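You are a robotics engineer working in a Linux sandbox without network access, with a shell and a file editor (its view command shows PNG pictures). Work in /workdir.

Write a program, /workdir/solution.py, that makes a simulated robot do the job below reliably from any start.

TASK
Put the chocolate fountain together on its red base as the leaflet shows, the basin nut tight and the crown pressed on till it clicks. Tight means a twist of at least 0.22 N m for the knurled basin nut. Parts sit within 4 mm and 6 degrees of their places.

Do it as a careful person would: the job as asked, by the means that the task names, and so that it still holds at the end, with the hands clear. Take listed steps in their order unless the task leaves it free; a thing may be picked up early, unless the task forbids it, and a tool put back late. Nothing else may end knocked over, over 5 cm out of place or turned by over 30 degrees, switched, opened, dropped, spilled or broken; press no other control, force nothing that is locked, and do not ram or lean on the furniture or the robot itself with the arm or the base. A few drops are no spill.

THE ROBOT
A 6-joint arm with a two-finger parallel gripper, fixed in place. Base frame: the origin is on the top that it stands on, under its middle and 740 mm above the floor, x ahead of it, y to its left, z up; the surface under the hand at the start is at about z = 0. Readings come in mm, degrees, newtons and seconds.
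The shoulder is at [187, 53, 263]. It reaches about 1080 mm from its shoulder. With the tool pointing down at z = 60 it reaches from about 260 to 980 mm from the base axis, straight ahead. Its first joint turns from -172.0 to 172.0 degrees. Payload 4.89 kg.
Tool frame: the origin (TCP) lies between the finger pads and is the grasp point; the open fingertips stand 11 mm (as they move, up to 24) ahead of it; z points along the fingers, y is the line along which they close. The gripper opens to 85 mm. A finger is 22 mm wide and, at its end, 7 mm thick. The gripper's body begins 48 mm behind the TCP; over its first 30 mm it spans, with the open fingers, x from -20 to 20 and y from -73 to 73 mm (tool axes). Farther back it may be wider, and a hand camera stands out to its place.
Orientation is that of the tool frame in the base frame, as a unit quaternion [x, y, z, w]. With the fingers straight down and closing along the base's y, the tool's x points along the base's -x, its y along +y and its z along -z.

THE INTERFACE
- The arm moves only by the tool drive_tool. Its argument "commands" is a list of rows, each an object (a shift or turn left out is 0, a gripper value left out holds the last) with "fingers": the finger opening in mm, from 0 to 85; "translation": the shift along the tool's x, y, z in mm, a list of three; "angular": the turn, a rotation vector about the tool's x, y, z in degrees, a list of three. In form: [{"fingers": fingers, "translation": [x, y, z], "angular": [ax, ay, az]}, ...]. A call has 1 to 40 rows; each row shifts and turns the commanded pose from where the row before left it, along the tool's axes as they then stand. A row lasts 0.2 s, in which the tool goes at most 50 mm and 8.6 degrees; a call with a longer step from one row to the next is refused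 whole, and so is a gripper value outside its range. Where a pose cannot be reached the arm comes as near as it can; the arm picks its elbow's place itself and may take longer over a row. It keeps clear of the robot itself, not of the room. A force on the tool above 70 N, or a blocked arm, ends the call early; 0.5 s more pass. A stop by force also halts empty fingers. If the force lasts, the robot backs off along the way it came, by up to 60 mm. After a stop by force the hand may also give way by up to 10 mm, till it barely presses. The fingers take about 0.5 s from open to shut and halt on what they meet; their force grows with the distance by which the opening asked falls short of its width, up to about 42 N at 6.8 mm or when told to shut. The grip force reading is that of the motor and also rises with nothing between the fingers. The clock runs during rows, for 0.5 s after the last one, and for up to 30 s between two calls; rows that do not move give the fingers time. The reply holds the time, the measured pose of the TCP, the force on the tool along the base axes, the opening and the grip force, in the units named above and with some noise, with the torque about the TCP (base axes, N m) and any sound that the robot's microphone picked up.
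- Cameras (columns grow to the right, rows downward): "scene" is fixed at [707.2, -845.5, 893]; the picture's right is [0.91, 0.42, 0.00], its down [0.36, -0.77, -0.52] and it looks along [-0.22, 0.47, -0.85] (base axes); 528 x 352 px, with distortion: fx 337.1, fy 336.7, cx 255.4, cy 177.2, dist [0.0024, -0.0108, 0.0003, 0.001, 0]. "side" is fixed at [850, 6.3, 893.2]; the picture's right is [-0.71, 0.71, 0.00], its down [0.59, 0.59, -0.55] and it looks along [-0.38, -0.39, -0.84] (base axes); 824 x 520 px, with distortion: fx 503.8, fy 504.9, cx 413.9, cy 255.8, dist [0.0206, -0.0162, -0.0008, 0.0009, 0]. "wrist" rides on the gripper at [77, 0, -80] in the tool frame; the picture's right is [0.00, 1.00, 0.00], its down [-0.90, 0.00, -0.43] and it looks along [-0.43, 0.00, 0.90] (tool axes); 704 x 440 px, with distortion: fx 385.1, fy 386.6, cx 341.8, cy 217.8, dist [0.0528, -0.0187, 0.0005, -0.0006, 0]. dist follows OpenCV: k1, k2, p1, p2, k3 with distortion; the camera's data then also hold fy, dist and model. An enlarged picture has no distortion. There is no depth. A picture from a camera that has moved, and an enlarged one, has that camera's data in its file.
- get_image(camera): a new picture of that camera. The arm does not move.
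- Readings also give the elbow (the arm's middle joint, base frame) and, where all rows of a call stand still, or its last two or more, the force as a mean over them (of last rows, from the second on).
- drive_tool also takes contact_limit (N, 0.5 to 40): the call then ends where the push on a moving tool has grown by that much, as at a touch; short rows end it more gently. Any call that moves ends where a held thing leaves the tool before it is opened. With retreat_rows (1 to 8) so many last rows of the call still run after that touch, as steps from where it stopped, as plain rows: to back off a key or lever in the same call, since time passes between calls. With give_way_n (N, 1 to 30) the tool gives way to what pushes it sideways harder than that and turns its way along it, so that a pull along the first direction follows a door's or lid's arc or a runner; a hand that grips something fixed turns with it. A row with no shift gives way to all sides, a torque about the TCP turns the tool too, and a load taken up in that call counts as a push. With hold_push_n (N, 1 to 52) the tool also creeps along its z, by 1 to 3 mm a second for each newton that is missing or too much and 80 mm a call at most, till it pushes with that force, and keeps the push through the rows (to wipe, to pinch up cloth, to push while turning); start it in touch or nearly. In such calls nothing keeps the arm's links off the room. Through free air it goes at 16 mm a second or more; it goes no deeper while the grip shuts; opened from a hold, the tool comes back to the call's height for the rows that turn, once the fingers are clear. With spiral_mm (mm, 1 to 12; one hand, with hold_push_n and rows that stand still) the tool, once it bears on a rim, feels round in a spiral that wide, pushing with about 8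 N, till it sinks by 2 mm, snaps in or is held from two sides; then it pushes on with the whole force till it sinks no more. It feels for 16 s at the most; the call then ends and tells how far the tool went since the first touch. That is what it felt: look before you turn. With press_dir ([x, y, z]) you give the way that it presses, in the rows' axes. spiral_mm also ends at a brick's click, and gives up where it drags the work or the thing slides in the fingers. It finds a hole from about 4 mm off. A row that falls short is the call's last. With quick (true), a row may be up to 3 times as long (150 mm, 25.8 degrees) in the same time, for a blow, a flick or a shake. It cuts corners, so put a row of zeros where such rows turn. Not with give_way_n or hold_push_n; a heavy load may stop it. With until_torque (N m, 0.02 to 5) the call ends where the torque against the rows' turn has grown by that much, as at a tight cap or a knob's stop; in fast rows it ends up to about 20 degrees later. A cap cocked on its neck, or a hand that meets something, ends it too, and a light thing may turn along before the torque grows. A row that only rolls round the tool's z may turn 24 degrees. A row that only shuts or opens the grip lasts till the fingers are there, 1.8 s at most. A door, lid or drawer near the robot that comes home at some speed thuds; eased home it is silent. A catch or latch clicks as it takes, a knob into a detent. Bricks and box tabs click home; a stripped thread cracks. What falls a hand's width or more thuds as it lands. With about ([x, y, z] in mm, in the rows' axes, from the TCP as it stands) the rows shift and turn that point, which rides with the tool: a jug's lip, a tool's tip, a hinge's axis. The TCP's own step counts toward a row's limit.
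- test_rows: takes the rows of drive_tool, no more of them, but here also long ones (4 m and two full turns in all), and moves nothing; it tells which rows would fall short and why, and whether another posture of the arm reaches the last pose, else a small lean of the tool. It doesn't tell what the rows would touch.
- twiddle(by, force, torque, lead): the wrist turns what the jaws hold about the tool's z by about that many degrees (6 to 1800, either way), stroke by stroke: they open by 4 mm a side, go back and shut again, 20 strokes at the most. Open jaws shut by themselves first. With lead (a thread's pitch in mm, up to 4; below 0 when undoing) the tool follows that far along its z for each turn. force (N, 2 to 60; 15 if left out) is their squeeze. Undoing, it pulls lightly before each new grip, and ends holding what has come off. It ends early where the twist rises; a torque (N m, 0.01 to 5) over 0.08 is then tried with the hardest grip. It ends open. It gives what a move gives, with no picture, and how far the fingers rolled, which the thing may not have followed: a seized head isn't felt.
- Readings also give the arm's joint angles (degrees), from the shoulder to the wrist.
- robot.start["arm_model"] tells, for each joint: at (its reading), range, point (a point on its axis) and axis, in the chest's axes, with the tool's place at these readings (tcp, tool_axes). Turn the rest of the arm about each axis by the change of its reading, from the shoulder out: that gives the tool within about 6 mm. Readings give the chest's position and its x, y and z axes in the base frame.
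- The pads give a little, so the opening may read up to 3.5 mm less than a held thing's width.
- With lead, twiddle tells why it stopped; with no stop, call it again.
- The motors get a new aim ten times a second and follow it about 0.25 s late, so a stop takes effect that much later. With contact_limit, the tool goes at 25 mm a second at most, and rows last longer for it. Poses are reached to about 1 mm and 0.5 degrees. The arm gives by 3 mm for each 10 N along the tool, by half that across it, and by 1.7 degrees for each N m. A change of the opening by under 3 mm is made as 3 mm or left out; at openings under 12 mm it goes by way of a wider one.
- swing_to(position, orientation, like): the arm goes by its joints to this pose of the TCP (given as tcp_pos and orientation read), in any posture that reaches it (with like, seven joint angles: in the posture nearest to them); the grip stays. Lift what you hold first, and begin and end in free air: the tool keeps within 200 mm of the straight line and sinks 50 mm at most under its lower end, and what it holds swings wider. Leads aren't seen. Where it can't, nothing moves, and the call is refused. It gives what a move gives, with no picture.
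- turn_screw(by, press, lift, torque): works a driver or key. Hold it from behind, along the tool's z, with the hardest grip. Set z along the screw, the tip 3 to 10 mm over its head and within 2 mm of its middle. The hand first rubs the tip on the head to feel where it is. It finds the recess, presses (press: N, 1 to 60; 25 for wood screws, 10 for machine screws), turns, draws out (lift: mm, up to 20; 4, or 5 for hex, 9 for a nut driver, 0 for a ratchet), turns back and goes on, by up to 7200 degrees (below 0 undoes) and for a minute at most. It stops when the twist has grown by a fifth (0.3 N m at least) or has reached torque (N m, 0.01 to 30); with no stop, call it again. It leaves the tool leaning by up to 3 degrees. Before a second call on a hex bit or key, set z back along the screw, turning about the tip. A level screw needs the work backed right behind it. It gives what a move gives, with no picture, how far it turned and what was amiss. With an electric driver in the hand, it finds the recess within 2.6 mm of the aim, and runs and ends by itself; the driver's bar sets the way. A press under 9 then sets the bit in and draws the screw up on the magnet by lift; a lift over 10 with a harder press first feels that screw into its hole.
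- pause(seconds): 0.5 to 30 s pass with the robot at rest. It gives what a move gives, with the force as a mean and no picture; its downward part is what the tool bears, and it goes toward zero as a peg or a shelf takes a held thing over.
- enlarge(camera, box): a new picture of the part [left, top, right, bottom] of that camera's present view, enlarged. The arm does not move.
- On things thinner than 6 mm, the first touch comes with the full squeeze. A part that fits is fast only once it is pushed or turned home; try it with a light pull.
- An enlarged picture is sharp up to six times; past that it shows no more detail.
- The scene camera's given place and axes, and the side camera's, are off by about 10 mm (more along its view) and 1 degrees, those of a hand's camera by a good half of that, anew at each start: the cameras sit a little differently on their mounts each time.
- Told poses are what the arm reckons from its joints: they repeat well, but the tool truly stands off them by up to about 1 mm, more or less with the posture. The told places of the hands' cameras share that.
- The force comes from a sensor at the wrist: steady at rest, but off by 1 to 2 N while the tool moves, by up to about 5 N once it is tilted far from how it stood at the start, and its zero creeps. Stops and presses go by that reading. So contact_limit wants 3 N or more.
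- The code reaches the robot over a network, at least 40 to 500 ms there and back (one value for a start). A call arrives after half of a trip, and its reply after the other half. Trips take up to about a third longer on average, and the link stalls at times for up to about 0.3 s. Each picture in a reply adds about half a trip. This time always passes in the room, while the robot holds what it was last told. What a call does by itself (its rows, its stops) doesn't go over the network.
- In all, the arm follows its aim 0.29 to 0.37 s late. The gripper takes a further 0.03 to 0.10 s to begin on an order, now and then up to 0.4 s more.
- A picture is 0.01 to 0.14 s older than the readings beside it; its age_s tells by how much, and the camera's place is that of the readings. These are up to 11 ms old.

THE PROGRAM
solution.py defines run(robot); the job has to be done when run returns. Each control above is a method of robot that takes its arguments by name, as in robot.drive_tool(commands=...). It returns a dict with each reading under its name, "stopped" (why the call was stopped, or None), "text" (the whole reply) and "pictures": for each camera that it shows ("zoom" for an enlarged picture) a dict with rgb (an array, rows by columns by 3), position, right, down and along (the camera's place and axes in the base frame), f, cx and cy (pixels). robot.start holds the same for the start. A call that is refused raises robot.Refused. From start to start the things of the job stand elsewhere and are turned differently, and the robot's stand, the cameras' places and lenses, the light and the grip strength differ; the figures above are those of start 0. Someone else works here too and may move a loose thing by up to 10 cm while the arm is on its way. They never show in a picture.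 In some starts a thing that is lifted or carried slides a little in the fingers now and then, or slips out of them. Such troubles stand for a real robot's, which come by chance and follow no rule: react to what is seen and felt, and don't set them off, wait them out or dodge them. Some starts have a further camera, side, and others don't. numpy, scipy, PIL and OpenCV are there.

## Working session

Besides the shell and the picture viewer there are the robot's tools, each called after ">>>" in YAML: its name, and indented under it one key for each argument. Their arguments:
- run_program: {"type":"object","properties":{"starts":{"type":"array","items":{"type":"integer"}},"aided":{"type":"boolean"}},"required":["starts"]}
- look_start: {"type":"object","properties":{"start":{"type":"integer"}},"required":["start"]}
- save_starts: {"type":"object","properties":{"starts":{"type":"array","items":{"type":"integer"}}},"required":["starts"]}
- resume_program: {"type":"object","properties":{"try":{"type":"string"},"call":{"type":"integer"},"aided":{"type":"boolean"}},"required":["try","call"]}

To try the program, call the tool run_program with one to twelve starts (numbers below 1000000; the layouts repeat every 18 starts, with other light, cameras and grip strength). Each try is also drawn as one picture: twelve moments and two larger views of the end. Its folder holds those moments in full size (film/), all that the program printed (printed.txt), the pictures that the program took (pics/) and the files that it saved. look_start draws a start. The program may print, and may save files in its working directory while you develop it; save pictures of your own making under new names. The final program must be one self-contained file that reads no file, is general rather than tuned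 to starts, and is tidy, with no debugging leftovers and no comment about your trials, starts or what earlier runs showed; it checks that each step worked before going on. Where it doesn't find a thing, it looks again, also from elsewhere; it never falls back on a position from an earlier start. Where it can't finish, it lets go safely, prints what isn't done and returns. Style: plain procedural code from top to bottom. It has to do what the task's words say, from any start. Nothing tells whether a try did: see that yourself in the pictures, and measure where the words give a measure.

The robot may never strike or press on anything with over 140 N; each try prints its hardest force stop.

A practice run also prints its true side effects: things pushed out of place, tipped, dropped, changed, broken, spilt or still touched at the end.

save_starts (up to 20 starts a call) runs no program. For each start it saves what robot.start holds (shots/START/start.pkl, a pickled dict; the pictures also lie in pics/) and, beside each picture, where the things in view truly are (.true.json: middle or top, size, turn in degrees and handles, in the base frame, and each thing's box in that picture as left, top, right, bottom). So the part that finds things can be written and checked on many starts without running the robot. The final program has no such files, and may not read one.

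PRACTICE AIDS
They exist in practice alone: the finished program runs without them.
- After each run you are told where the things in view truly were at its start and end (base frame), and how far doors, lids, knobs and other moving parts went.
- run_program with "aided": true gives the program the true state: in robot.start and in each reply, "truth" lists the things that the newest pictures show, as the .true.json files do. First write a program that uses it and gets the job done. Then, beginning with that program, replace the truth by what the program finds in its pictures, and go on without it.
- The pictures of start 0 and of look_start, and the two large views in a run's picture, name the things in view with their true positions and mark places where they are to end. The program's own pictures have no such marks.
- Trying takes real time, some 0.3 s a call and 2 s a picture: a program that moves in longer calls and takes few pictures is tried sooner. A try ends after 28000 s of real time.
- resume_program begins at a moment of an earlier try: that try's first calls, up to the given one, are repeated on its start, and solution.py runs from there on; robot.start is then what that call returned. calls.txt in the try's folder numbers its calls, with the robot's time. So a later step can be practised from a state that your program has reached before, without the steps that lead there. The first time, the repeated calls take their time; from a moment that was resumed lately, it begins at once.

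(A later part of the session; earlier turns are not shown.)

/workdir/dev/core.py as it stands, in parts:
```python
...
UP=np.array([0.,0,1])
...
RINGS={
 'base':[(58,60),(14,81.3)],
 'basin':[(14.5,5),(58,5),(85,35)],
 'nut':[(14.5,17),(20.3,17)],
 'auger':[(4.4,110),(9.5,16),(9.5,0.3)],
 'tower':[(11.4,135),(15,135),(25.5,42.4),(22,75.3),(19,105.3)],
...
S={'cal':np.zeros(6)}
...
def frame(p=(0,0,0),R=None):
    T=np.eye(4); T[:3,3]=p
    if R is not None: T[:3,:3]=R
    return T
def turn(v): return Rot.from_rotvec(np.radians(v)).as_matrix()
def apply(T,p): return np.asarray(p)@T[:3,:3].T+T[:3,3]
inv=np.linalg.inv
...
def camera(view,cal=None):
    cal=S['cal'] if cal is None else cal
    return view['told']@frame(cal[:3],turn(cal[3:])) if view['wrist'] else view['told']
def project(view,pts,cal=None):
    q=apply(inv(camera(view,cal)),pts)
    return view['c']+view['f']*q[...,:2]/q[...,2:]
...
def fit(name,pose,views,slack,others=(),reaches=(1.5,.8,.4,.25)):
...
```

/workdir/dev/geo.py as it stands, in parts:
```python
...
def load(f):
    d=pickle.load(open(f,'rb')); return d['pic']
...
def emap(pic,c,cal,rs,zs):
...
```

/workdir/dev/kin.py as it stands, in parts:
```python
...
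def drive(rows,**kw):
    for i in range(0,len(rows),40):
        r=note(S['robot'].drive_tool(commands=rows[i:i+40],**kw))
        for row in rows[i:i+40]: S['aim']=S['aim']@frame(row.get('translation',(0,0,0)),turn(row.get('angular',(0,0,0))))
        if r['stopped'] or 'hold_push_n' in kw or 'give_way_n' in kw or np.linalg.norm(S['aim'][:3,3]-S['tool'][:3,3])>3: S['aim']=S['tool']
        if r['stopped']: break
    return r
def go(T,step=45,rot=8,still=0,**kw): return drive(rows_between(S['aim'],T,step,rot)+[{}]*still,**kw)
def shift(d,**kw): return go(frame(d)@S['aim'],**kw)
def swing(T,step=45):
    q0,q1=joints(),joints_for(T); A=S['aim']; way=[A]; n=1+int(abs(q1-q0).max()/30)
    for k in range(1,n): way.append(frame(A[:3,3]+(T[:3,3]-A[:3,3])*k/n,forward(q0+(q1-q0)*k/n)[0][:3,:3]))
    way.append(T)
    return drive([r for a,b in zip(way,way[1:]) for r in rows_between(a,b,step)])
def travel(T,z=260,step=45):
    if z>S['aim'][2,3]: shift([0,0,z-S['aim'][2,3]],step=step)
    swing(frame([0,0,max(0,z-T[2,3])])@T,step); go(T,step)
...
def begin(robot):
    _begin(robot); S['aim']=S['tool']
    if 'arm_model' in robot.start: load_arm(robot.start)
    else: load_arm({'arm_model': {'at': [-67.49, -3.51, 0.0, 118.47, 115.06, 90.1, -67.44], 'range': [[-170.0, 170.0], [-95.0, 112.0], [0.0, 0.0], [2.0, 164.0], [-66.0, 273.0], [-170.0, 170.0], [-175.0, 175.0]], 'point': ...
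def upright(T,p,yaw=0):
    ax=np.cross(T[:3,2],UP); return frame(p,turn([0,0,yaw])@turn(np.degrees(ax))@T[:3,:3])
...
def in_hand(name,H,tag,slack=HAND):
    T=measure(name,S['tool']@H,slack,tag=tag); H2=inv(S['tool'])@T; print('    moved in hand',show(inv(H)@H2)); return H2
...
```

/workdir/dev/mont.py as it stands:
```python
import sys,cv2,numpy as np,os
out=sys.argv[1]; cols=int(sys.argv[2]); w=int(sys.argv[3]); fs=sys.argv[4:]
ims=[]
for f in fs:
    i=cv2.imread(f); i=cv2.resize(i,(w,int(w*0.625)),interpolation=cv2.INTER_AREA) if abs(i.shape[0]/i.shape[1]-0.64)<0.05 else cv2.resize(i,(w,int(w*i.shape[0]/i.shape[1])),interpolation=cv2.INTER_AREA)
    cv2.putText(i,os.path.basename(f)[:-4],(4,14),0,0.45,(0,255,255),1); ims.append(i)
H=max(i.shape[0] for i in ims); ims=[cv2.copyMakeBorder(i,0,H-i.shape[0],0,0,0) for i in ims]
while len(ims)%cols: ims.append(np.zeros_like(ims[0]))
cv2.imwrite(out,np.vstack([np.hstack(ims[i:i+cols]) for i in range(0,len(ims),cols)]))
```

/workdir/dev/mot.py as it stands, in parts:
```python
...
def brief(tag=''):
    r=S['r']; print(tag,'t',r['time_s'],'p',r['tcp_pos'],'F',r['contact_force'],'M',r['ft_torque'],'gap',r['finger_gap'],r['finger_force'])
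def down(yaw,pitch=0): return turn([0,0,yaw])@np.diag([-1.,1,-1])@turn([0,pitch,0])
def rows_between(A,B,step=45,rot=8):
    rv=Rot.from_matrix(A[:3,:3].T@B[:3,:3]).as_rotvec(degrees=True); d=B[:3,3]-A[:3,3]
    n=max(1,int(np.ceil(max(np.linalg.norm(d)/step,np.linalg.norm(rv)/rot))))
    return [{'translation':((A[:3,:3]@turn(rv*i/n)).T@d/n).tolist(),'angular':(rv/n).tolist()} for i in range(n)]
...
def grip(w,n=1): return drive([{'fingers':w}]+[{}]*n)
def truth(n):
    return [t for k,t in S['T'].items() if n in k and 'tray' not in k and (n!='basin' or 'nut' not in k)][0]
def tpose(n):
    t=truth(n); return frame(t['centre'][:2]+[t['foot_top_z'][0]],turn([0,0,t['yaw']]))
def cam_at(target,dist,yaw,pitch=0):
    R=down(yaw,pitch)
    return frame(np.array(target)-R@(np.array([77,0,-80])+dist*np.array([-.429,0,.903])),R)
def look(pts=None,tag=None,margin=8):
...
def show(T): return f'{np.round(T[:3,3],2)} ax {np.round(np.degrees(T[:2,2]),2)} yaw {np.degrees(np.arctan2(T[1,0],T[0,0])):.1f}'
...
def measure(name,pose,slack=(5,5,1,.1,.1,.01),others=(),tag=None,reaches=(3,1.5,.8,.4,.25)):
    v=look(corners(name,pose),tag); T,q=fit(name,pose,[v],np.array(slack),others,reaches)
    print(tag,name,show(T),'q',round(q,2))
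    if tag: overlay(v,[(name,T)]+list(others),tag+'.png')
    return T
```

View /workdir/pics/a.png

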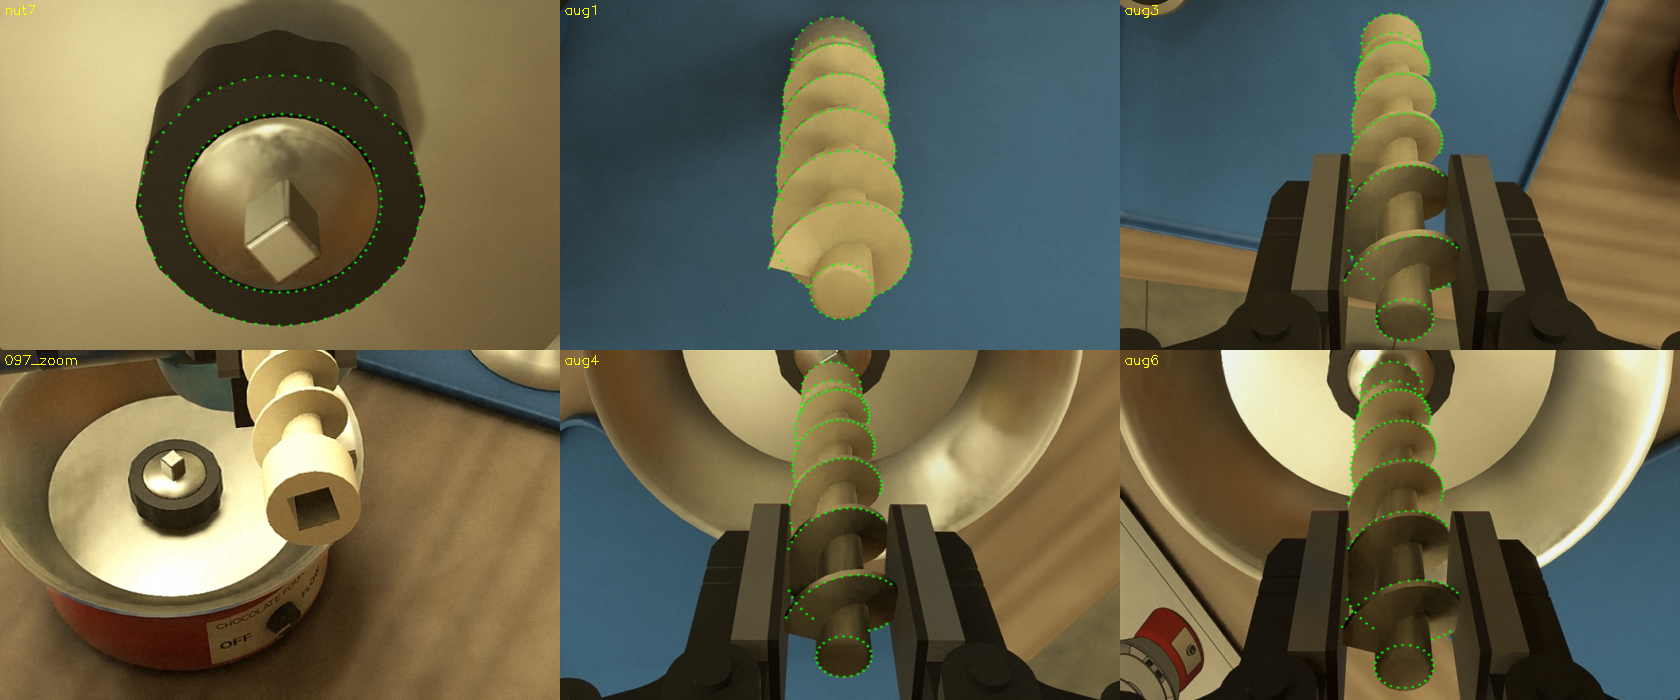

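```bash
cd /workdir/dev; cat > e6.py <<'E'
def tr(*names):
    for n in names: t=truth(n); print('   truth',n,t['centre'],t['yaw'],t['tilt'],t['foot_top_z'])
def st(tag,H):
    r=S['r']; c=S['tool']@H; print(f"  {tag}: {np.round(c[:3,3],1)} F {r['contact_force']} t {r['time_s']}")
def trials(name,H,want,zs,offs):
    for meth in ('limit','give','spiral'):
        for off in offs:
            go(frame(np.r_[off,0])@want@inv(H),step=5,still=1); c=S['tool']@H; dz=c[2,3]-zs+1
            if meth=='limit': shift([0,0,-dz],step=2,contact_limit=6)
            if meth=='give': shift([0,0,-dz],step=1.5,contact_limit=8,give_way_n=1.5)
            if meth=='spiral':
                shift([0,0,-dz],step=2,contact_limit=4)
                if (S['tool']@H)[2,3]>zs+2: drive([{}]*5,hold_push_n=6,spiral_mm=2,press_dir=(S['tool'][:3,:3].T@-UP).tolist())
            st(f'{meth} {off} from {np.round(c[:2,3]-want[:2,3],1)}',H)
            shift([0,0,want[2,3]-(S['tool']@H)[2,3]],step=5)
        H=in_hand(name,H,None,(2,2,2,2,2,5 if name=='auger' else .01)); tr('base')
    return H
def run(robot):
    begin(robot); np.set_printoptions(suppress=True); S['cal']=np.array([-4.61,-0.08,3.98,0.02,0.55,-0.39])
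    shift([0,0,60]); base=tpose('base')
    go(cam_at(apply(base,[0,0,70]),200,-60)); nut=measure('nut',frame(np.r_[base[:2,3],64]),(3,3,3,.1,.1,.01),tag='nut7')
    base[:2,3]=nut[:2,3]
    aug=tpose('auger'); R=down(10); grip(45)
    travel(frame(aug[:3,3]+[0,0,170],R),220); aug=measure('auger',aug,(3,3,.5,.1,.1,5))
    G=frame(aug[:3,3]+[0,0,103],R); go(G,step=10,contact_limit=8); H=inv(S['tool'])@aug; grip(12,2)
    shift([0,0,160])
    want=frame(np.r_[base[:2,3],130],turn([0,0,68-90]))
    swing(want@inv(H)); H=in_hand('auger',H,'aug4',(2,2,2,2,2,5)); nut=measure('nut',nut,others=[('auger',S['tool']@H)],tag='nut8')
    want[:2,3]=nut[:2,3]; want[2,3]=99
    H=trials('auger',H,want,82,[[0,0],[.8,0],[0,-1.5]])
    go(want@inv(H),step=5,still=1); shift([0,0,-20],step=2,contact_limit=4); drive([{}]*5,hold_push_n=6,spiral_mm=2); st('final',H)
    grip(45); shift([0,0,50]); look(); tr('auger','base')
E
cat core.py mot.py kin.py e6.py > ../solution.py
```

```text
(no output)
```

>>> resume_program:
  try: "008_start0"
  call: 56
  aided: true

```text
start 0: the program ran to its end; ended at 394 s after 55 calls; force stops 0; side effects: none; picture: runs/010_start0/film.png
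truly, at the start (base frame, mm): fountain base middle [423.0, -399.0, 48.0], turned 68.0 degrees; fountain basin middle [518.0, -663.0, 22.0], turned 86.0 degrees; fountain auger middle [381.0, -648.0, 59.0], turned 86.0 degrees; fountain tower middle [381.0, -734.0, 72.0], turned 86.0 degrees; large fountain tier middle [398.0, -67.0, 19.0], turned 91.0 degrees; medium fountain tier middle [530.0, -184.0, 19.0], turned 91.0 degrees; small fountain tier middle [516.0, -27.0, 19.0], turned -79.0 degrees; knurled basin nut middle [394.0, -569.0, 13.0], turned 86.0 degrees; fountain crown middle [413.0, -205.0, 15.0], turned -68.0 degrees; chocolate fountain leaflet middle [156.0, -430.0, 133.0], turned 79.0 degrees; tier draining tray middle [459.0, -121.0, 6.0], turned 91.0 degrees; basin draining tray middle [478.0, -660.0, 7.0], turned 86.0 degrees
truly, at the end (base frame, mm): fountain base middle [422.0, -397.0, 48.0], turned 68.0 degrees; fountain basin middle [422.0, -397.0, 78.0], turned 82.0 degrees; fountain auger middle [422.0, -397.0, 137.0], turned -26.0 degrees; fountain tower middle [381.0, -734.0, 72.0], turned 86.0 degrees; large fountain tier middle [398.0, -67.0, 19.0], turned 91.0 degrees; medium fountain tier middle [530.0, -184.0, 19.0], turned 91.0 degrees; small fountain tier middle [516.0, -27.0, 19.0], turned -79.0 degrees; knurled basin nut middle [422.0, -397.0, 72.0], turned -43.0 degrees; fountain crown middle [413.0, -205.0, 15.0], turned -68.0 degrees; chocolate fountain leaflet middle [156.0, -430.0, 133.0], turned 79.0 degrees; basin draining tray middle [478.0, -660.0, 7.0], turned 86.0 degrees; tier draining tray middle [459.0, -121.0, 6.0], turned 91.0 degrees
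 422.34 -397.93   64.19] ax [-0.  0.] yaw 0.0 q 0.89
None auger [ 380.05 -649.34    4.16] ax [0.02 0.04] yaw 86.8 q 0.81
aug4 auger [ 422.61 -398.49  129.46] ax [ 0.01 -0.33] yaw -21.6 q 0.67
    moved in hand [ 1.02  0.34 -0.47] ax [-0.14 -0.21] yaw 0.6
nut8 nut [ 422.23 -398.38   63.84] ax [-0.01  0.01] yaw 0.0 q 0.92
   >> stopped in row 7: the force on the tool changed by as much a {}
  limit [0, 0] from [-0.1 -0.4]: [ 422.4 -397.8   92. ] F [-0.1, 0.3, -0.6] t 298.2
   >> stopped in row 6: the force on the tool changed by as much a {}
  limit [0.8, 0] from [ 0.6 -0.3]: [ 422.7 -398.    91.6] F [-0.1, 0.9, -0.9] t 303.0
   >> stopped in row 6: the force on the tool changed by as much a {}
  limit [0, -1.5] from [ 0.4 -2.4]: [ 422.6 -401.1   94.8] F [-0.4, -0.3, 0.6] t 307.7
None auger [ 421.93 -401.59   98.53] ax [0.18 0.21] yaw -21.3 q 0.74
    moved in hand [-0.11 -0.07  0.  ] ax [0.09 0.02] yaw 0.8
   truth base [422.0, -397.0, 48.0] 68.0 0 [0.0, 95.0]
  give [0, 0] from [-0.8 -0.8]: [ 422.6 -397.7   81.8] F [-0.4, 0.7, 1.9] t 314.0
  give [0.8, 0] from [1.  0.1]: [ 422.3 -398.    81.7] F [-0.5, 0.1, 0.9] t 320.4
  give [0, -1.5] from [-0.  -1.4]: [ 422.1 -397.2   81.8] F [-0.1, -0.3, 1.2] t 326.9
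None auger [ 421.31 -397.49   98.67] ax [ 0.6  -1.93] yaw -21.9 q 0.67
    moved in hand [-0.02  0.18 -0.04] ax [ 0.02 -0.13] yaw -0.2
   truth base [422.0, -397.0, 48.0] 68.0 0 [0.0, 95.0]
  spiral [0, 0] from [-0.2  0.5]: [ 422.4 -397.7   81.7] F [0.0, 0.8, 2.5] t 333.2
   >> stopped in row 6: the force on the tool changed by as much a {}
   >>  {'the tool went since the first touch': [0.6, -0.6, 0.0]}
  spiral [0.8, 0] from [ 0.3 -0.2]: [ 422.5 -398.5   81.7] F [-1.7, 3.2, 6.3] t 356.8
   >> stopped in row 4: the force on the tool changed by as much a {}
   >> stopped in row 5: it sank and bears again, or is held from t {'the tool went since the first touch': [-0.6, 0.4, -11.1]}
  spiral [0, -1.5] from [ 1.6 -1.9]: [ 422.3 -398.8   81.9] F [0.0, -0.2, 1.0] t 366.2
None auger [ 422.07 -397.86   99.14] ax [ 0.08 -0.94] yaw -19.6 q 0.58
    moved in hand [-0.41  1.04  0.28] ax [ 0.22 -0.53] yaw 1.3
   truth base [422.0, -397.0, 48.0] 68.0 0 [0.0, 95.0]
   >> stopped in row 10: the force on the tool changed by as much  {}
   >>  {'the tool went since the first touch': [0.7, 0.4, 0.0]}
  final: [ 422.3 -398.    81.9] F [-2.7, -1.0, 6.8] t 390.4
   truth auger [422.0, -397.0, 137.0] -26.0 0 [82.0, 192.0]
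   truth base [422.0, -397.0, 48.0] 68.0 0 [0.0, 95.0]
```

```bash
cd /workdir/runs/010_start0; head -24 printed.txt | cut -c1-220; tail -3 calls.txt
```

```text
   >> the twist at the wrist rose to the torque asked for {'fingers rolled': 102.0, 'strokes': 3}
nut7 nut [ 422.34 -397.93   64.19] ax [-0.  0.] yaw 0.0 q 0.89
None auger [ 380.05 -649.34    4.16] ax [0.02 0.04] yaw 86.8 q 0.81
aug4 auger [ 422.61 -398.49  129.46] ax [ 0.01 -0.33] yaw -21.6 q 0.67
    moved in hand [ 1.02  0.34 -0.47] ax [-0.14 -0.21] yaw 0.6
nut8 nut [ 422.23 -398.38   63.84] ax [-0.01  0.01] yaw 0.0 q 0.92
   >> stopped in row 7: the force on the tool changed by as much a {}
  limit [0, 0] from [-0.1 -0.4]: [ 422.4 -397.8   92. ] F [-0.1, 0.3, -0.6] t 298.2
   >> stopped in row 6: the force on the tool changed by as much a {}
  limit [0.8, 0] from [ 0.6 -0.3]: [ 422.7 -398.    91.6] F [-0.1, 0.9, -0.9] t 303.0
   >> stopped in row 6: the force on the tool changed by as much a {}
  limit [0, -1.5] from [ 0.4 -2.4]: [ 422.6 -401.1   94.8] F [-0.4, -0.3, 0.6] t 307.7
None auger [ 421.93 -401.59   98.53] ax [0.18 0.21] yaw -21.3 q 0.74
    moved in hand [-0.11 -0.07  0.  ] ax [0.09 0.02] yaw 0.8
   truth base [422.0, -397.0, 48.0] 68.0 0 [0.0, 95.0]
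  give [0, 0] from [-0.8 -0.8]: [ 422.6 -397.7   81.8] F [-0.4, 0.7, 1.9] t 314.0
  give [0.8, 0] from [1.  0.1]: [ 422.3 -398.    81.7] F [-0.5, 0.1, 0.9] t 320.4
  give [0, -1.5] from [-0.  -1.4]: [ 422.1 -397.2   81.8] F [-0.1, -0.3, 1.2] t 326.9
None auger [ 421.31 -397.49   98.67] ax [ 0.6  -1.93] yaw -21.9 q 0.67
    moved in hand [-0.02  0.18 -0.04] ax [ 0.02 -0.13] yaw -0.2
   truth base [422.0, -397.0, 48.0] 68.0 0 [0.0, 95.0]
  spiral [0, 0] from [-0.2  0.5]: [ 422.4 -397.7   81.7] F [0.0, 0.8, 2.5] t 333.2
   >> stopped in row 6: the force on the tool changed by as much a {}
   >>  {'the tool went since the first touch': [0.6, -0.6, 0.0]}
109 392.3 s drive_tool
110 393.7 s drive_tool
111 393.9 s enlarge
```

```bash
cd /workdir/dev; cat > e7.py <<'E'
def tr(*names):
    for n in names: t=truth(n); print('   truth',n,t['centre'],t['yaw'],t['tilt'],t['foot_top_z'])
def st(tag,H):
    r=S['r']; c=S['tool']@H; print(f"  {tag}: {show(c)} F {r['contact_force']} t {r['time_s']}")
def settle(T):
    go(T,step=5)
    for k in range(4):
        e=T[:3,3]-S['tool'][:3,3]
        if np.linalg.norm(e[:2])<.3: break
        A=S['aim']; B=frame(.7*e)@A; drive(rows_between(A,frame([2,2,2])@B)+rows_between(frame([2,2,2])@B,B)); S['aim']=frame(T[:3,3],B[:3,:3]) if 0 else B
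    print('   settle',k,np.round(e,1))
def put(name,H,xy,z_in,z_seat,stack,ref):
    want=upright(S['tool']@H,np.r_[xy,z_in+4]); settle(want@inv(H)); st('hover',H)
    H=in_hand(name,H,name+'_h',(2,2,2,2,2,.01))
    for k in range(3):
        shift([0,0,z_seat-2-(S['tool']@H)[2,3]],step=3,contact_limit=7,give_way_n=1.5); st('down',H)
        if (S['tool']@H)[2,3]<z_seat+1: break
    H=in_hand(name,H,name+'_s',(2,2,2,2,2,.01)); return H
def run(robot):
    begin(robot); np.set_printoptions(suppress=True); S['cal']=np.array([-4.61,-0.08,3.98,0.02,0.55,-0.39])
    base=tpose('base'); aug=tpose('auger')
    tow=tpose('tower'); R=down(-100); grip(55)
    shift([0,0,60]); travel(frame(tow[:3,3]+[0,0,200],R),260); tow=measure('tower',tow,tag='tow1')
    go(frame(tow[:3,3]+[0,0,130],R),step=10,contact_limit=8); H=inv(S['tool'])@tow; grip(20,2); brief('shut')
    shift([0,0,230]); swing(frame(np.r_[base[:2,3]+[18,-30],350],down(-60))); H=in_hand('tower',H,'tow2')
    aug=measure('auger',aug,(3,3,1,1,1,3),others=[('tower',S['tool']@H)],tag='aug7'); nut=measure('nut',frame(np.r_[base[:2,3],64]),others=[('auger',aug),('tower',S['tool']@H)],tag='nut9')
    H=put('tower',H,nut[:2,3],192,65,[],0); grip(55); shift([0,0,60]); look(); tr('tower','auger')
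    tow=frame(np.r_[nut[:2,3],65])
    for name,r,zs,pitch in [('large',25.5,96.5,35),('medium',22.5,128.8,35),('small',19.5,158.8,35),('crown',26,192,0)]:
        P=tpose(name); R=down(-20,pitch); grip(2*r+20)
        G=lambda P: frame(P[:3,3]+[0,0,24 if pitch else 16],R)@frame([0,0,-14 if pitch else -10])
        travel(frame([0,0,80])@G(P),270); P=measure(name,P,tag=name+'1')
        go(G(P),step=10,contact_limit=8); H=inv(S['tool'])@P; grip(0,2); brief('shut'); H=in_hand(name,H,name+'2')
        shift([0,0,230]); c=frame([0,0,0],turn([0,0,-40]))@S['tool']@H
        swing(upright(c,np.r_[tow[:2,3],215])@inv(H)); H=in_hand(name,H,name+'3')
        tow=measure('tower',tow,(3,3,1,.5,.5,.01),others=[(name,S['tool']@H)],tag=name+'4')
        H=put(name,H,apply(tow,[0,0,135])[:2],200-(14 if pitch else 0),zs,[],0)
        if name=='crown':
            for f in (12,20,30):
                r_=drive([{}]*5,hold_push_n=f); st(f'press {f}',H)
            H=in_hand(name,H,name+'5')
        grip(2*r+20); shift([0,0,250-S['tool'][2,3]],step=15); look(); tr(name,'tower')
    go(cam_at(apply(tow,[0,0,70]),300,-60,-20)); look(tag='end')
E
cat core.py mot.py kin.py e7.py > ../solution.py
```

```text
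(no output)
```

>>> resume_program:
  try: "010_start0"
  call: 110
  aided: true

```text
start 0: the program ran to its end; ended at 593 s after 122 calls; force stops 0; side effects: none; picture: runs/011_start0/film.png
truly, at the start (base frame, mm): fountain base middle [423.0, -399.0, 48.0], turned 68.0 degrees; fountain basin middle [518.0, -663.0, 22.0], turned 86.0 degrees; fountain auger middle [381.0, -648.0, 59.0], turned 86.0 degrees; fountain tower middle [381.0, -734.0, 72.0], turned 86.0 degrees; large fountain tier middle [398.0, -67.0, 19.0], turned 91.0 degrees; medium fountain tier middle [530.0, -184.0, 19.0], turned 91.0 degrees; small fountain tier middle [516.0, -27.0, 19.0], turned -79.0 degrees; knurled basin nut middle [394.0, -569.0, 13.0], turned 86.0 degrees; fountain crown middle [413.0, -205.0, 15.0], turned -68.0 degrees; chocolate fountain leaflet middle [156.0, -430.0, 133.0], turned 79.0 degrees; tier draining tray middle [459.0, -121.0, 6.0], turned 91.0 degrees; basin draining tray middle [478.0, -660.0, 7.0], turned 86.0 degrees
truly, at the end (base frame, mm): fountain base middle [422.0, -397.0, 48.0], turned 68.0 degrees; fountain basin middle [422.0, -397.0, 78.0], turned 82.0 degrees; fountain auger middle [422.0, -397.0, 137.0], turned -26.0 degrees; fountain tower middle [422.0, -397.0, 132.0], turned 127.0 degrees; large fountain tier middle [422.0, -397.0, 110.0], turned 51.0 degrees; medium fountain tier middle [422.0, -397.0, 142.0], turned 48.0 degrees; small fountain tier middle [421.0, -397.0, 172.0], turned -118.0 degrees; knurled basin nut middle [422.0, -397.0, 72.0], turned -43.0 degrees; fountain crown middle [422.0, -397.0, 202.0], turned -105.0 degrees; chocolate fountain leaflet middle [156.0, -430.0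, 133.0], turned 79.0 degrees; tier draining tray middle [459.0, -121.0, 6.0], turned 91.0 degrees
.23  190.6 ] ax [0.37 0.21] yaw -119.2 F [-0.8, -0.8, 0.3] t 544.3
small_h small [ 420.75 -397.77  190.5 ] ax [-1.37  1.28] yaw -119.2 q 0.37
    moved in hand [-0.05  0.12 -0.26] ax [-0.   -2.07] yaw -0.1
   >> stopped in row 12: the force on the tool changed by as much  {}
  down: [ 421.77 -398.03  161.83] ax [-1.23  1.35] yaw -119.2 F [-1.1, -0.9, 1.8] t 548.0
   >> stopped in row 2: the force on the tool changed by as much a {}
  down: [ 421.87 -398.03  161.83] ax [-1.23  1.35] yaw -119.2 F [-1.3, -0.6, 1.8] t 549.4
   >> stopped in row 2: the force on the tool changed by as much a {}
  down: [ 421.91 -398.07  161.84] ax [-1.28  1.26] yaw -119.2 F [-1.2, -1.1, 1.6] t 550.7
small_s small [ 421.47 -398.2   161.91] ax [-1.62  1.54] yaw -119.2 q 0.4
    moved in hand [-0.21  0.12 -0.18] ax [ 0.   -0.42] yaw -0.0
   truth small [421.0, -397.0, 172.0] -119.0 1 [156.0, 188.0]
   truth tower [422.0, -397.0, 132.0] 126.0 0 [64.0, 199.0]
crown1 crown [ 412.59 -205.51    3.87] ax [-0.03  0.02] yaw -68.0 q 0.96
shut t 568.6 p [412.8, -205.5, 30.3] F [0.1, -0.3, 0.0] M [0.04, 0.0, 0.03] gap 50.4 41.5
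crown2 crown [ 412.21 -205.88    4.02] ax [0.1  0.06] yaw -68.0 q 0.92
    moved in hand [-0.51  0.14  0.23] ax [0.04 0.17] yaw -0.0
crown3 crown [ 421.54 -397.36  214.09] ax [-0.1   0.03] yaw -108.0 q 0.96
    moved in hand [-0.02 -0.01  0.05] ax [-0.04 -0.04] yaw -0.0
crown4 tower [ 421.81 -396.85   64.66] ax [-0.13 -0.19] yaw -0.0 q 0.32
   settle 1 [ 0.2  0.  -0.1]
  hover: [ 421.28 -397.33  204.05] ax [-0.02  0.04] yaw -107.9 F [-0.6, 0.0, -0.4] t 577.3
crown_h crown [ 420.91 -397.89  203.66] ax [-0.09  0.06] yaw -107.9 q 0.94
    moved in hand [ 0.04  0.02 -0.04] ax [-0.02  0.  ] yaw 0.0
  down: [ 421.39 -397.17  192.51] ax [-0.01  0.06] yaw -107.9 F [-0.3, 1.0, 5.0] t 579.8
crown_s crown [ 421.38 -397.93  192.13] ax [-0.12  0.08] yaw -107.9 q 0.97
    moved in hand [-0.01 -0.    0.01] ax [0.01 0.01] yaw -0.1
   >>  {'heard': 'snap'}
  press 12: [ 422.13 -397.58  191.32] ax [-0.11  0.11] yaw -108.0 F [-1.2, 2.6, 12.5] t 582.3
  press 20: [ 422.2  -397.48  191.22] ax [-0.25  0.32] yaw -108.1 F [-1.6, 1.8, 19.1] t 584.2
  press 30: [ 422.54 -398.71  184.12] ax [-0.35  0.38] yaw -108.1 F [1.1, 3.3, 21.3] t 586.2
crown5 crown [ 422.55 -399.03  185.38] ax [ 0.14 -0.18] yaw -108.1 q 0.21
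    moved in hand [-0.2   0.11  1.13] ax [0.38 0.67] yaw -0.0
   truth crown [422.0, -397.0, 202.0] -105.0 0 [191.0, 212.0]
   truth tower [422.0, -397.0, 132.0] 127.0 0 [64.0, 199.0]
```

```bash
cd /workdir/runs/011_start0; head -48 printed.txt | cut -c1-200 | grep -v 'moved in'
```

```text
tow1 tower [ 380.53 -734.56    4.65] ax [-0.01  0.02] yaw 86.0 q 0.99
shut t 408.7 p [380.2, -734.0, 135.2] F [-0.4, 1.0, 2.8] M [-0.08, -0.01, 0.0] gap 31.7 41.8
tow2 tower [ 439.92 -428.06  219.95] ax [-0.26  0.37] yaw 126.1 q 0.95
aug7 auger [ 422.23 -397.6    81.98] ax [ 0.   -0.14] yaw -26.0 q 0.52
nut9 nut [ 422.31 -398.28   63.59] ax [ 0. -0.] yaw 0.0 q 0.89
   settle 3 [0.4 0.6 0.1]
  hover: [ 422.3  -398.57  195.75] ax [-0.01 -0.07] yaw 126.1 F [0.2, -0.3, -1.4] t 423.2
tower_h tower [ 422.34 -398.74  195.65] ax [-0.06 -0.11] yaw 126.1 q 0.95
  down: [ 422.33 -397.44   65.63] ax [-0.02 -0.08] yaw 126.0 F [-0.1, -0.3, -1.4] t 434.6
tower_s tower [ 422.07 -397.71   65.73] ax [-0.11 -0.05] yaw 126.0 q 0.96
   truth tower [422.0, -397.0, 132.0] 127.0 0 [64.0, 199.0]
   truth auger [422.0, -397.0, 137.0] -26.0 0 [82.0, 192.0]
large1 large [397.78 -67.84   4.4 ] ax [-0.03  0.02] yaw 91.0 q 0.98
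shut t 451.9 p [406.9, -70.7, 43.9] F [2.0, -3.2, 10.0] M [0.31, -0.18, -0.1] gap 51.5 41.2
large2 large [398.07 -68.11   4.32] ax [-0.09  0.08] yaw 91.3 q 0.97
large3 large [ 421.76 -398.99  214.09] ax [ 0.43 -0.22] yaw 51.1 q 0.94
large4 tower [ 422.32 -397.91   64.67] ax [-0.13  0.14] yaw 0.0 q 0.84
   settle 2 [-0.1 -0.3 -0.6]
  hover: [ 421.86 -397.39  190.62] ax [0.31 0.14] yaw 51.1 F [-0.5, -0.1, 0.0] t 463.1
large_h large [ 421.56 -397.6   190.81] ax [0.28 0.01] yaw 51.1 q 0.89
   >> stopped in row 33: the force on the tool changed by as much  {}
  down: [ 422.16 -397.93   95.38] ax [ 0.35 -0.03] yaw 51.1 F [-0.3, -1.0, 1.3] t 471.4
large_s large [ 421.83 -398.18   95.58] ax [0.26 0.1 ] yaw 51.1 q 0.29
   truth large [422.0, -398.0, 110.0] 51.0 1 [94.0, 126.0]
   truth tower [422.0, -398.0, 132.0] 127.0 0 [64.0, 199.0]
medium1 medium [ 529.98 -184.96    4.78] ax [-0.02  0.01] yaw 91.0 q 0.97
shut t 489.4 p [539.5, -188.1, 44.9] F [4.1, -1.6, 12.1] M [0.16, -0.05, -0.15] gap 45.7 42.0
medium2 medium [ 531.01 -186.41    9.45] ax [0.68 0.36] yaw 91.1 q 0.26
medium3 medium [ 422.43 -396.9   215.52] ax [-0.61 -0.77] yaw 51.1 q 0.25
medium4 tower [ 421.96 -398.3    64.73] ax [-0.12  0.14] yaw 0.0 q 0.77
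   settle 3 [ 0.2  0.5 -0.1]
  hover: [ 421.72 -397.12  189.31] ax [ 0.13 -0.05] yaw 51.2 F [-0.7, -0.6, 0.0] t 504.5
medium_h medium [ 421.93 -397.2   191.45] ax [-1.02  0.62] yaw 51.2 q 0.35
   >> stopped in row 22: the force on the tool changed by as much  {}
  down: [ 423.04 -397.73  135.77] ax [-1.03  0.46] yaw 51.1 F [-0.2, -0.7, 1.4] t 510.2
   >> stopped in row 3: the force on the tool changed by as much a {}
  down: [ 423.   -397.77  135.77] ax [-0.99  0.53] yaw 51.2 F [-0.8, -0.5, 1.4] t 511.5
   >> stopped in row 3: the force on the tool changed by as much a {}
```

```bash
cd /workdir/runs/011_start0; python3 ../../dev/mont.py ../../pics/a.png 3 560 tow2.png aug7.png large3.png large_s.png medium2.png medium4.png crown4.png crown_s.png end.pkl.png 2>/dev/null || (python3 -c "
import pickle,cv2
cv2.imwrite('end.png',pickle.load(open('end.pkl','rb'))['rgb'][:,:,::-1])"; python3 ../../dev/mont.py ../../pics/a.png 3 560 tow2.png aug7.png large3.png large_s.png medium2.png medium4.png crown4.png crown_s.png end.png)
```

```text
(no output)
```

View /workdir/pics/a.png

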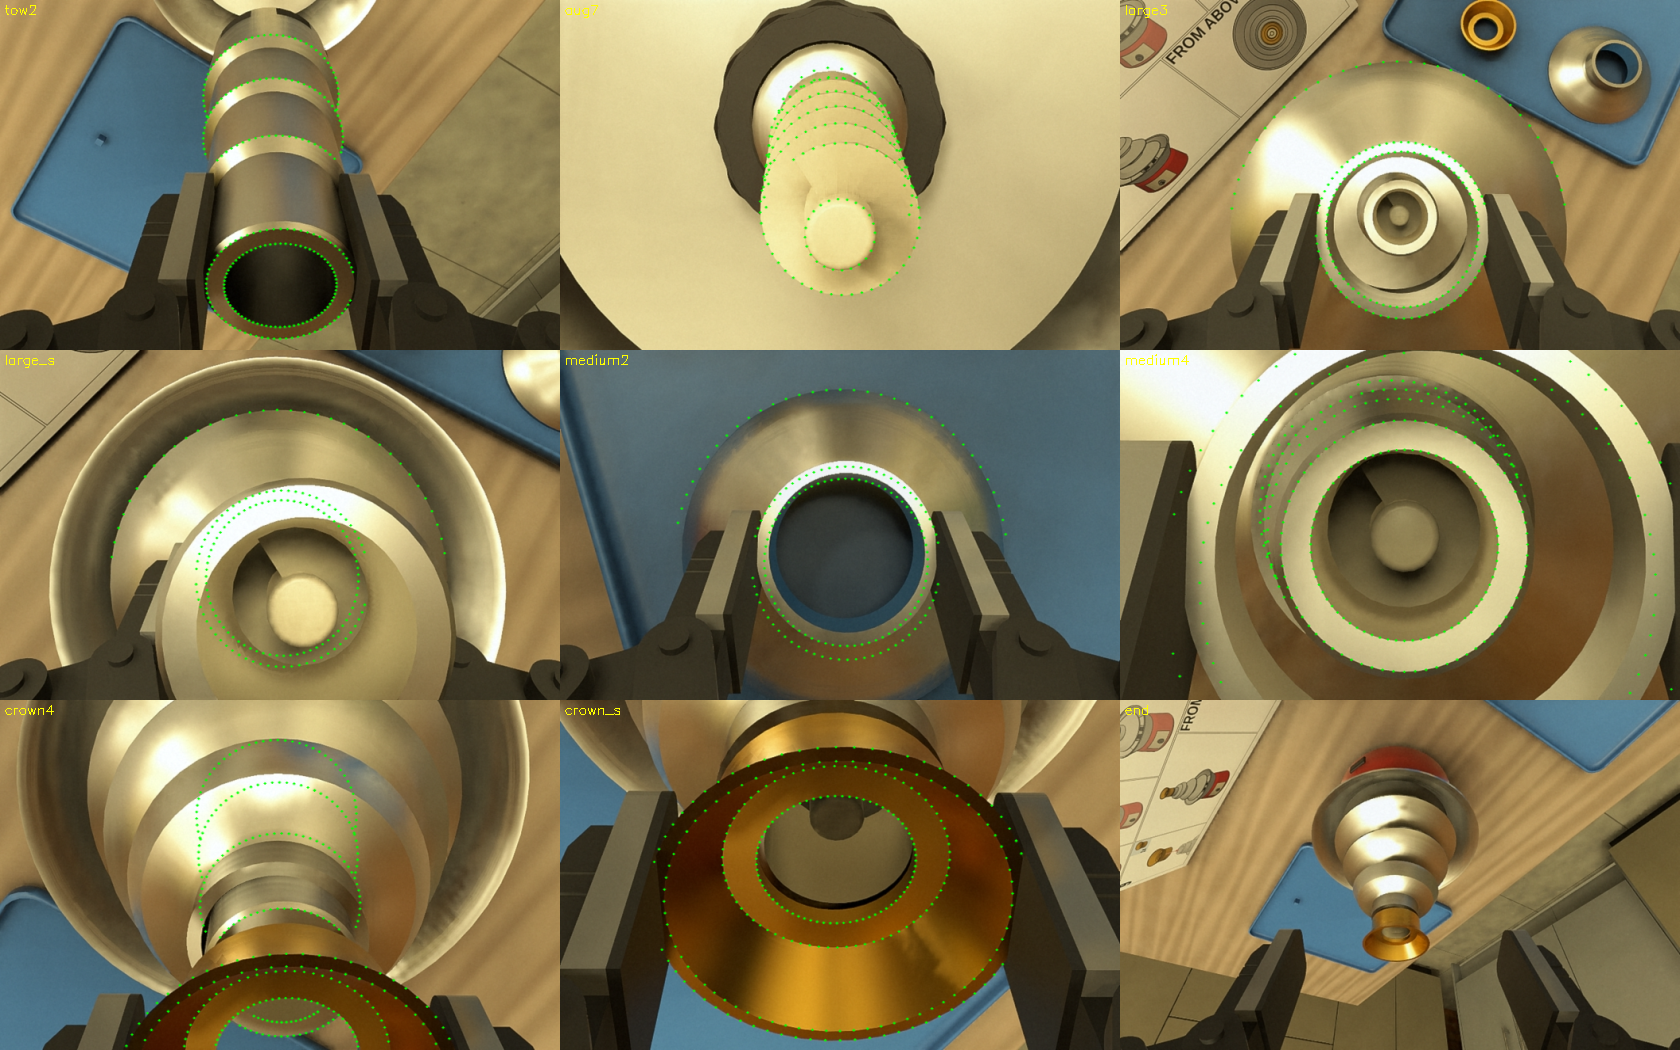

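```bash
cd /workdir/dev; cat > g5.py <<'E'
from core import *
import geo,glob,json
S['cal']=np.array([-4.61,-0.08,3.98,0.02,0.55,-0.39])
pic=pickle.load(open('/workdir/runs/004_start0/leaf.pkl','rb'))['pic']
L=frame([156,-431,0],turn([0,0,79]))
out=[]
for ang,y0,z0 in [(60,-96.5,6),(62,-96.5,3)]:
    a=np.radians(ang); u,v=np.meshgrid(np.arange(-230,230,.6),np.arange(320,-20,-.6))
    P=apply(L,np.stack([u,y0+v*np.cos(a),z0+v*np.sin(a)],-1)); uv=geo.project(pic,P,S['cal']).astype(np.float32)
    im=cv2.remap(pic['rgb'],uv,None,1)[:,:,::-1].copy()
    for x in (-210,-105,0,105,210): cv2.line(im,(int((x+230)/.6),0),(int((x+230)/.6),600),(0,255,0))
    for y in (0,100,200,297): cv2.line(im,(0,int((320-y)/.6)),(800,int((320-y)/.6)),(0,255,0))
    out.append(im)
cv2.imwrite('../pics/a.png',np.hstack(out))
def V(f):
    v=pickle.load(open(f,'rb')); v['img']=cv2.GaussianBlur(np.sqrt(v['rgb'].astype(np.float32)),(0,0),1.0); return v
RINGS['basin']=[(14.5,5),(58,5)]
R='/workdir/runs/'
for f,p in [('007_start0/basin1',[517.7,-664.3,4]),('008_start0/basin7',[422.4,-400.4,59.6]),('008_start0/basin8',[422.4,-400.3,59.4]),('009_start0/basin7',[421.6,-397.9,60]),('005_start0/basin0',[517.5,-663.7,4])]:
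    v=V(R+f+'.pkl'); T,q=fit('basin',frame(p),[v],np.array([3,3,3,.01,.01,.01]))
    pic=dict(position=camera(v)[:3,3],right=camera(v)[:3,0],down=camera(v)[:3,1],along=camera(v)[:3,2],f=v['f'],cx=v['c'][0],cy=v['c'][1],rgb=v['rgb'])
    rs=np.arange(79,88,.1); zs=np.arange(30,39,.1); E=geo.emap(pic,T[:2,3],np.zeros(6),rs,zs+T[2,3])
    from scipy.ndimage import maximum_filter
    m=(E==maximum_filter(E,7)); ii=np.argwhere(m); ii=ii[np.argsort(-E[m])][:5]
    print(f,np.round(T[:3,3],2),round(q,2),' '.join(f'({rs[j]:.1f},{zs[i]:.1f}:{E[i,j]:.2f})' for i,j in ii))
E
python3 g5.py
```

```text
007_start0/basin1 [ 517.74 -664.25    4.05] 0.96 (86.1,35.0:0.65) (85.1,35.8:0.61) (85.4,33.5:0.56) (82.9,37.3:0.46) (84.2,34.1:0.46)
008_start0/basin7 [ 422.43 -400.41   59.34] 0.74 (85.0,36.4:0.65) (84.6,34.1:0.59) (84.8,31.8:0.55) (79.1,38.9:0.30) (79.0,32.3:0.28)
008_start0/basin8 [ 422.32 -400.23   59.06] 0.67 (85.0,36.0:0.50) (82.7,38.0:0.47) (85.0,31.0:0.43) (81.1,36.1:0.40) (80.8,37.4:0.40)
009_start0/basin7 [ 421.6  -397.84   59.55] 0.55 (84.9,36.2:0.69) (84.9,33.0:0.60) (79.6,30.1:0.29) (79.1,33.9:0.26) (79.1,35.0:0.25)
005_start0/basin0 [ 517.51 -663.71    3.45] 0.99 (85.0,36.0:0.81) (85.0,32.6:0.61) (81.6,37.0:0.37) (80.1,38.9:0.36) (80.9,38.0:0.35)
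```

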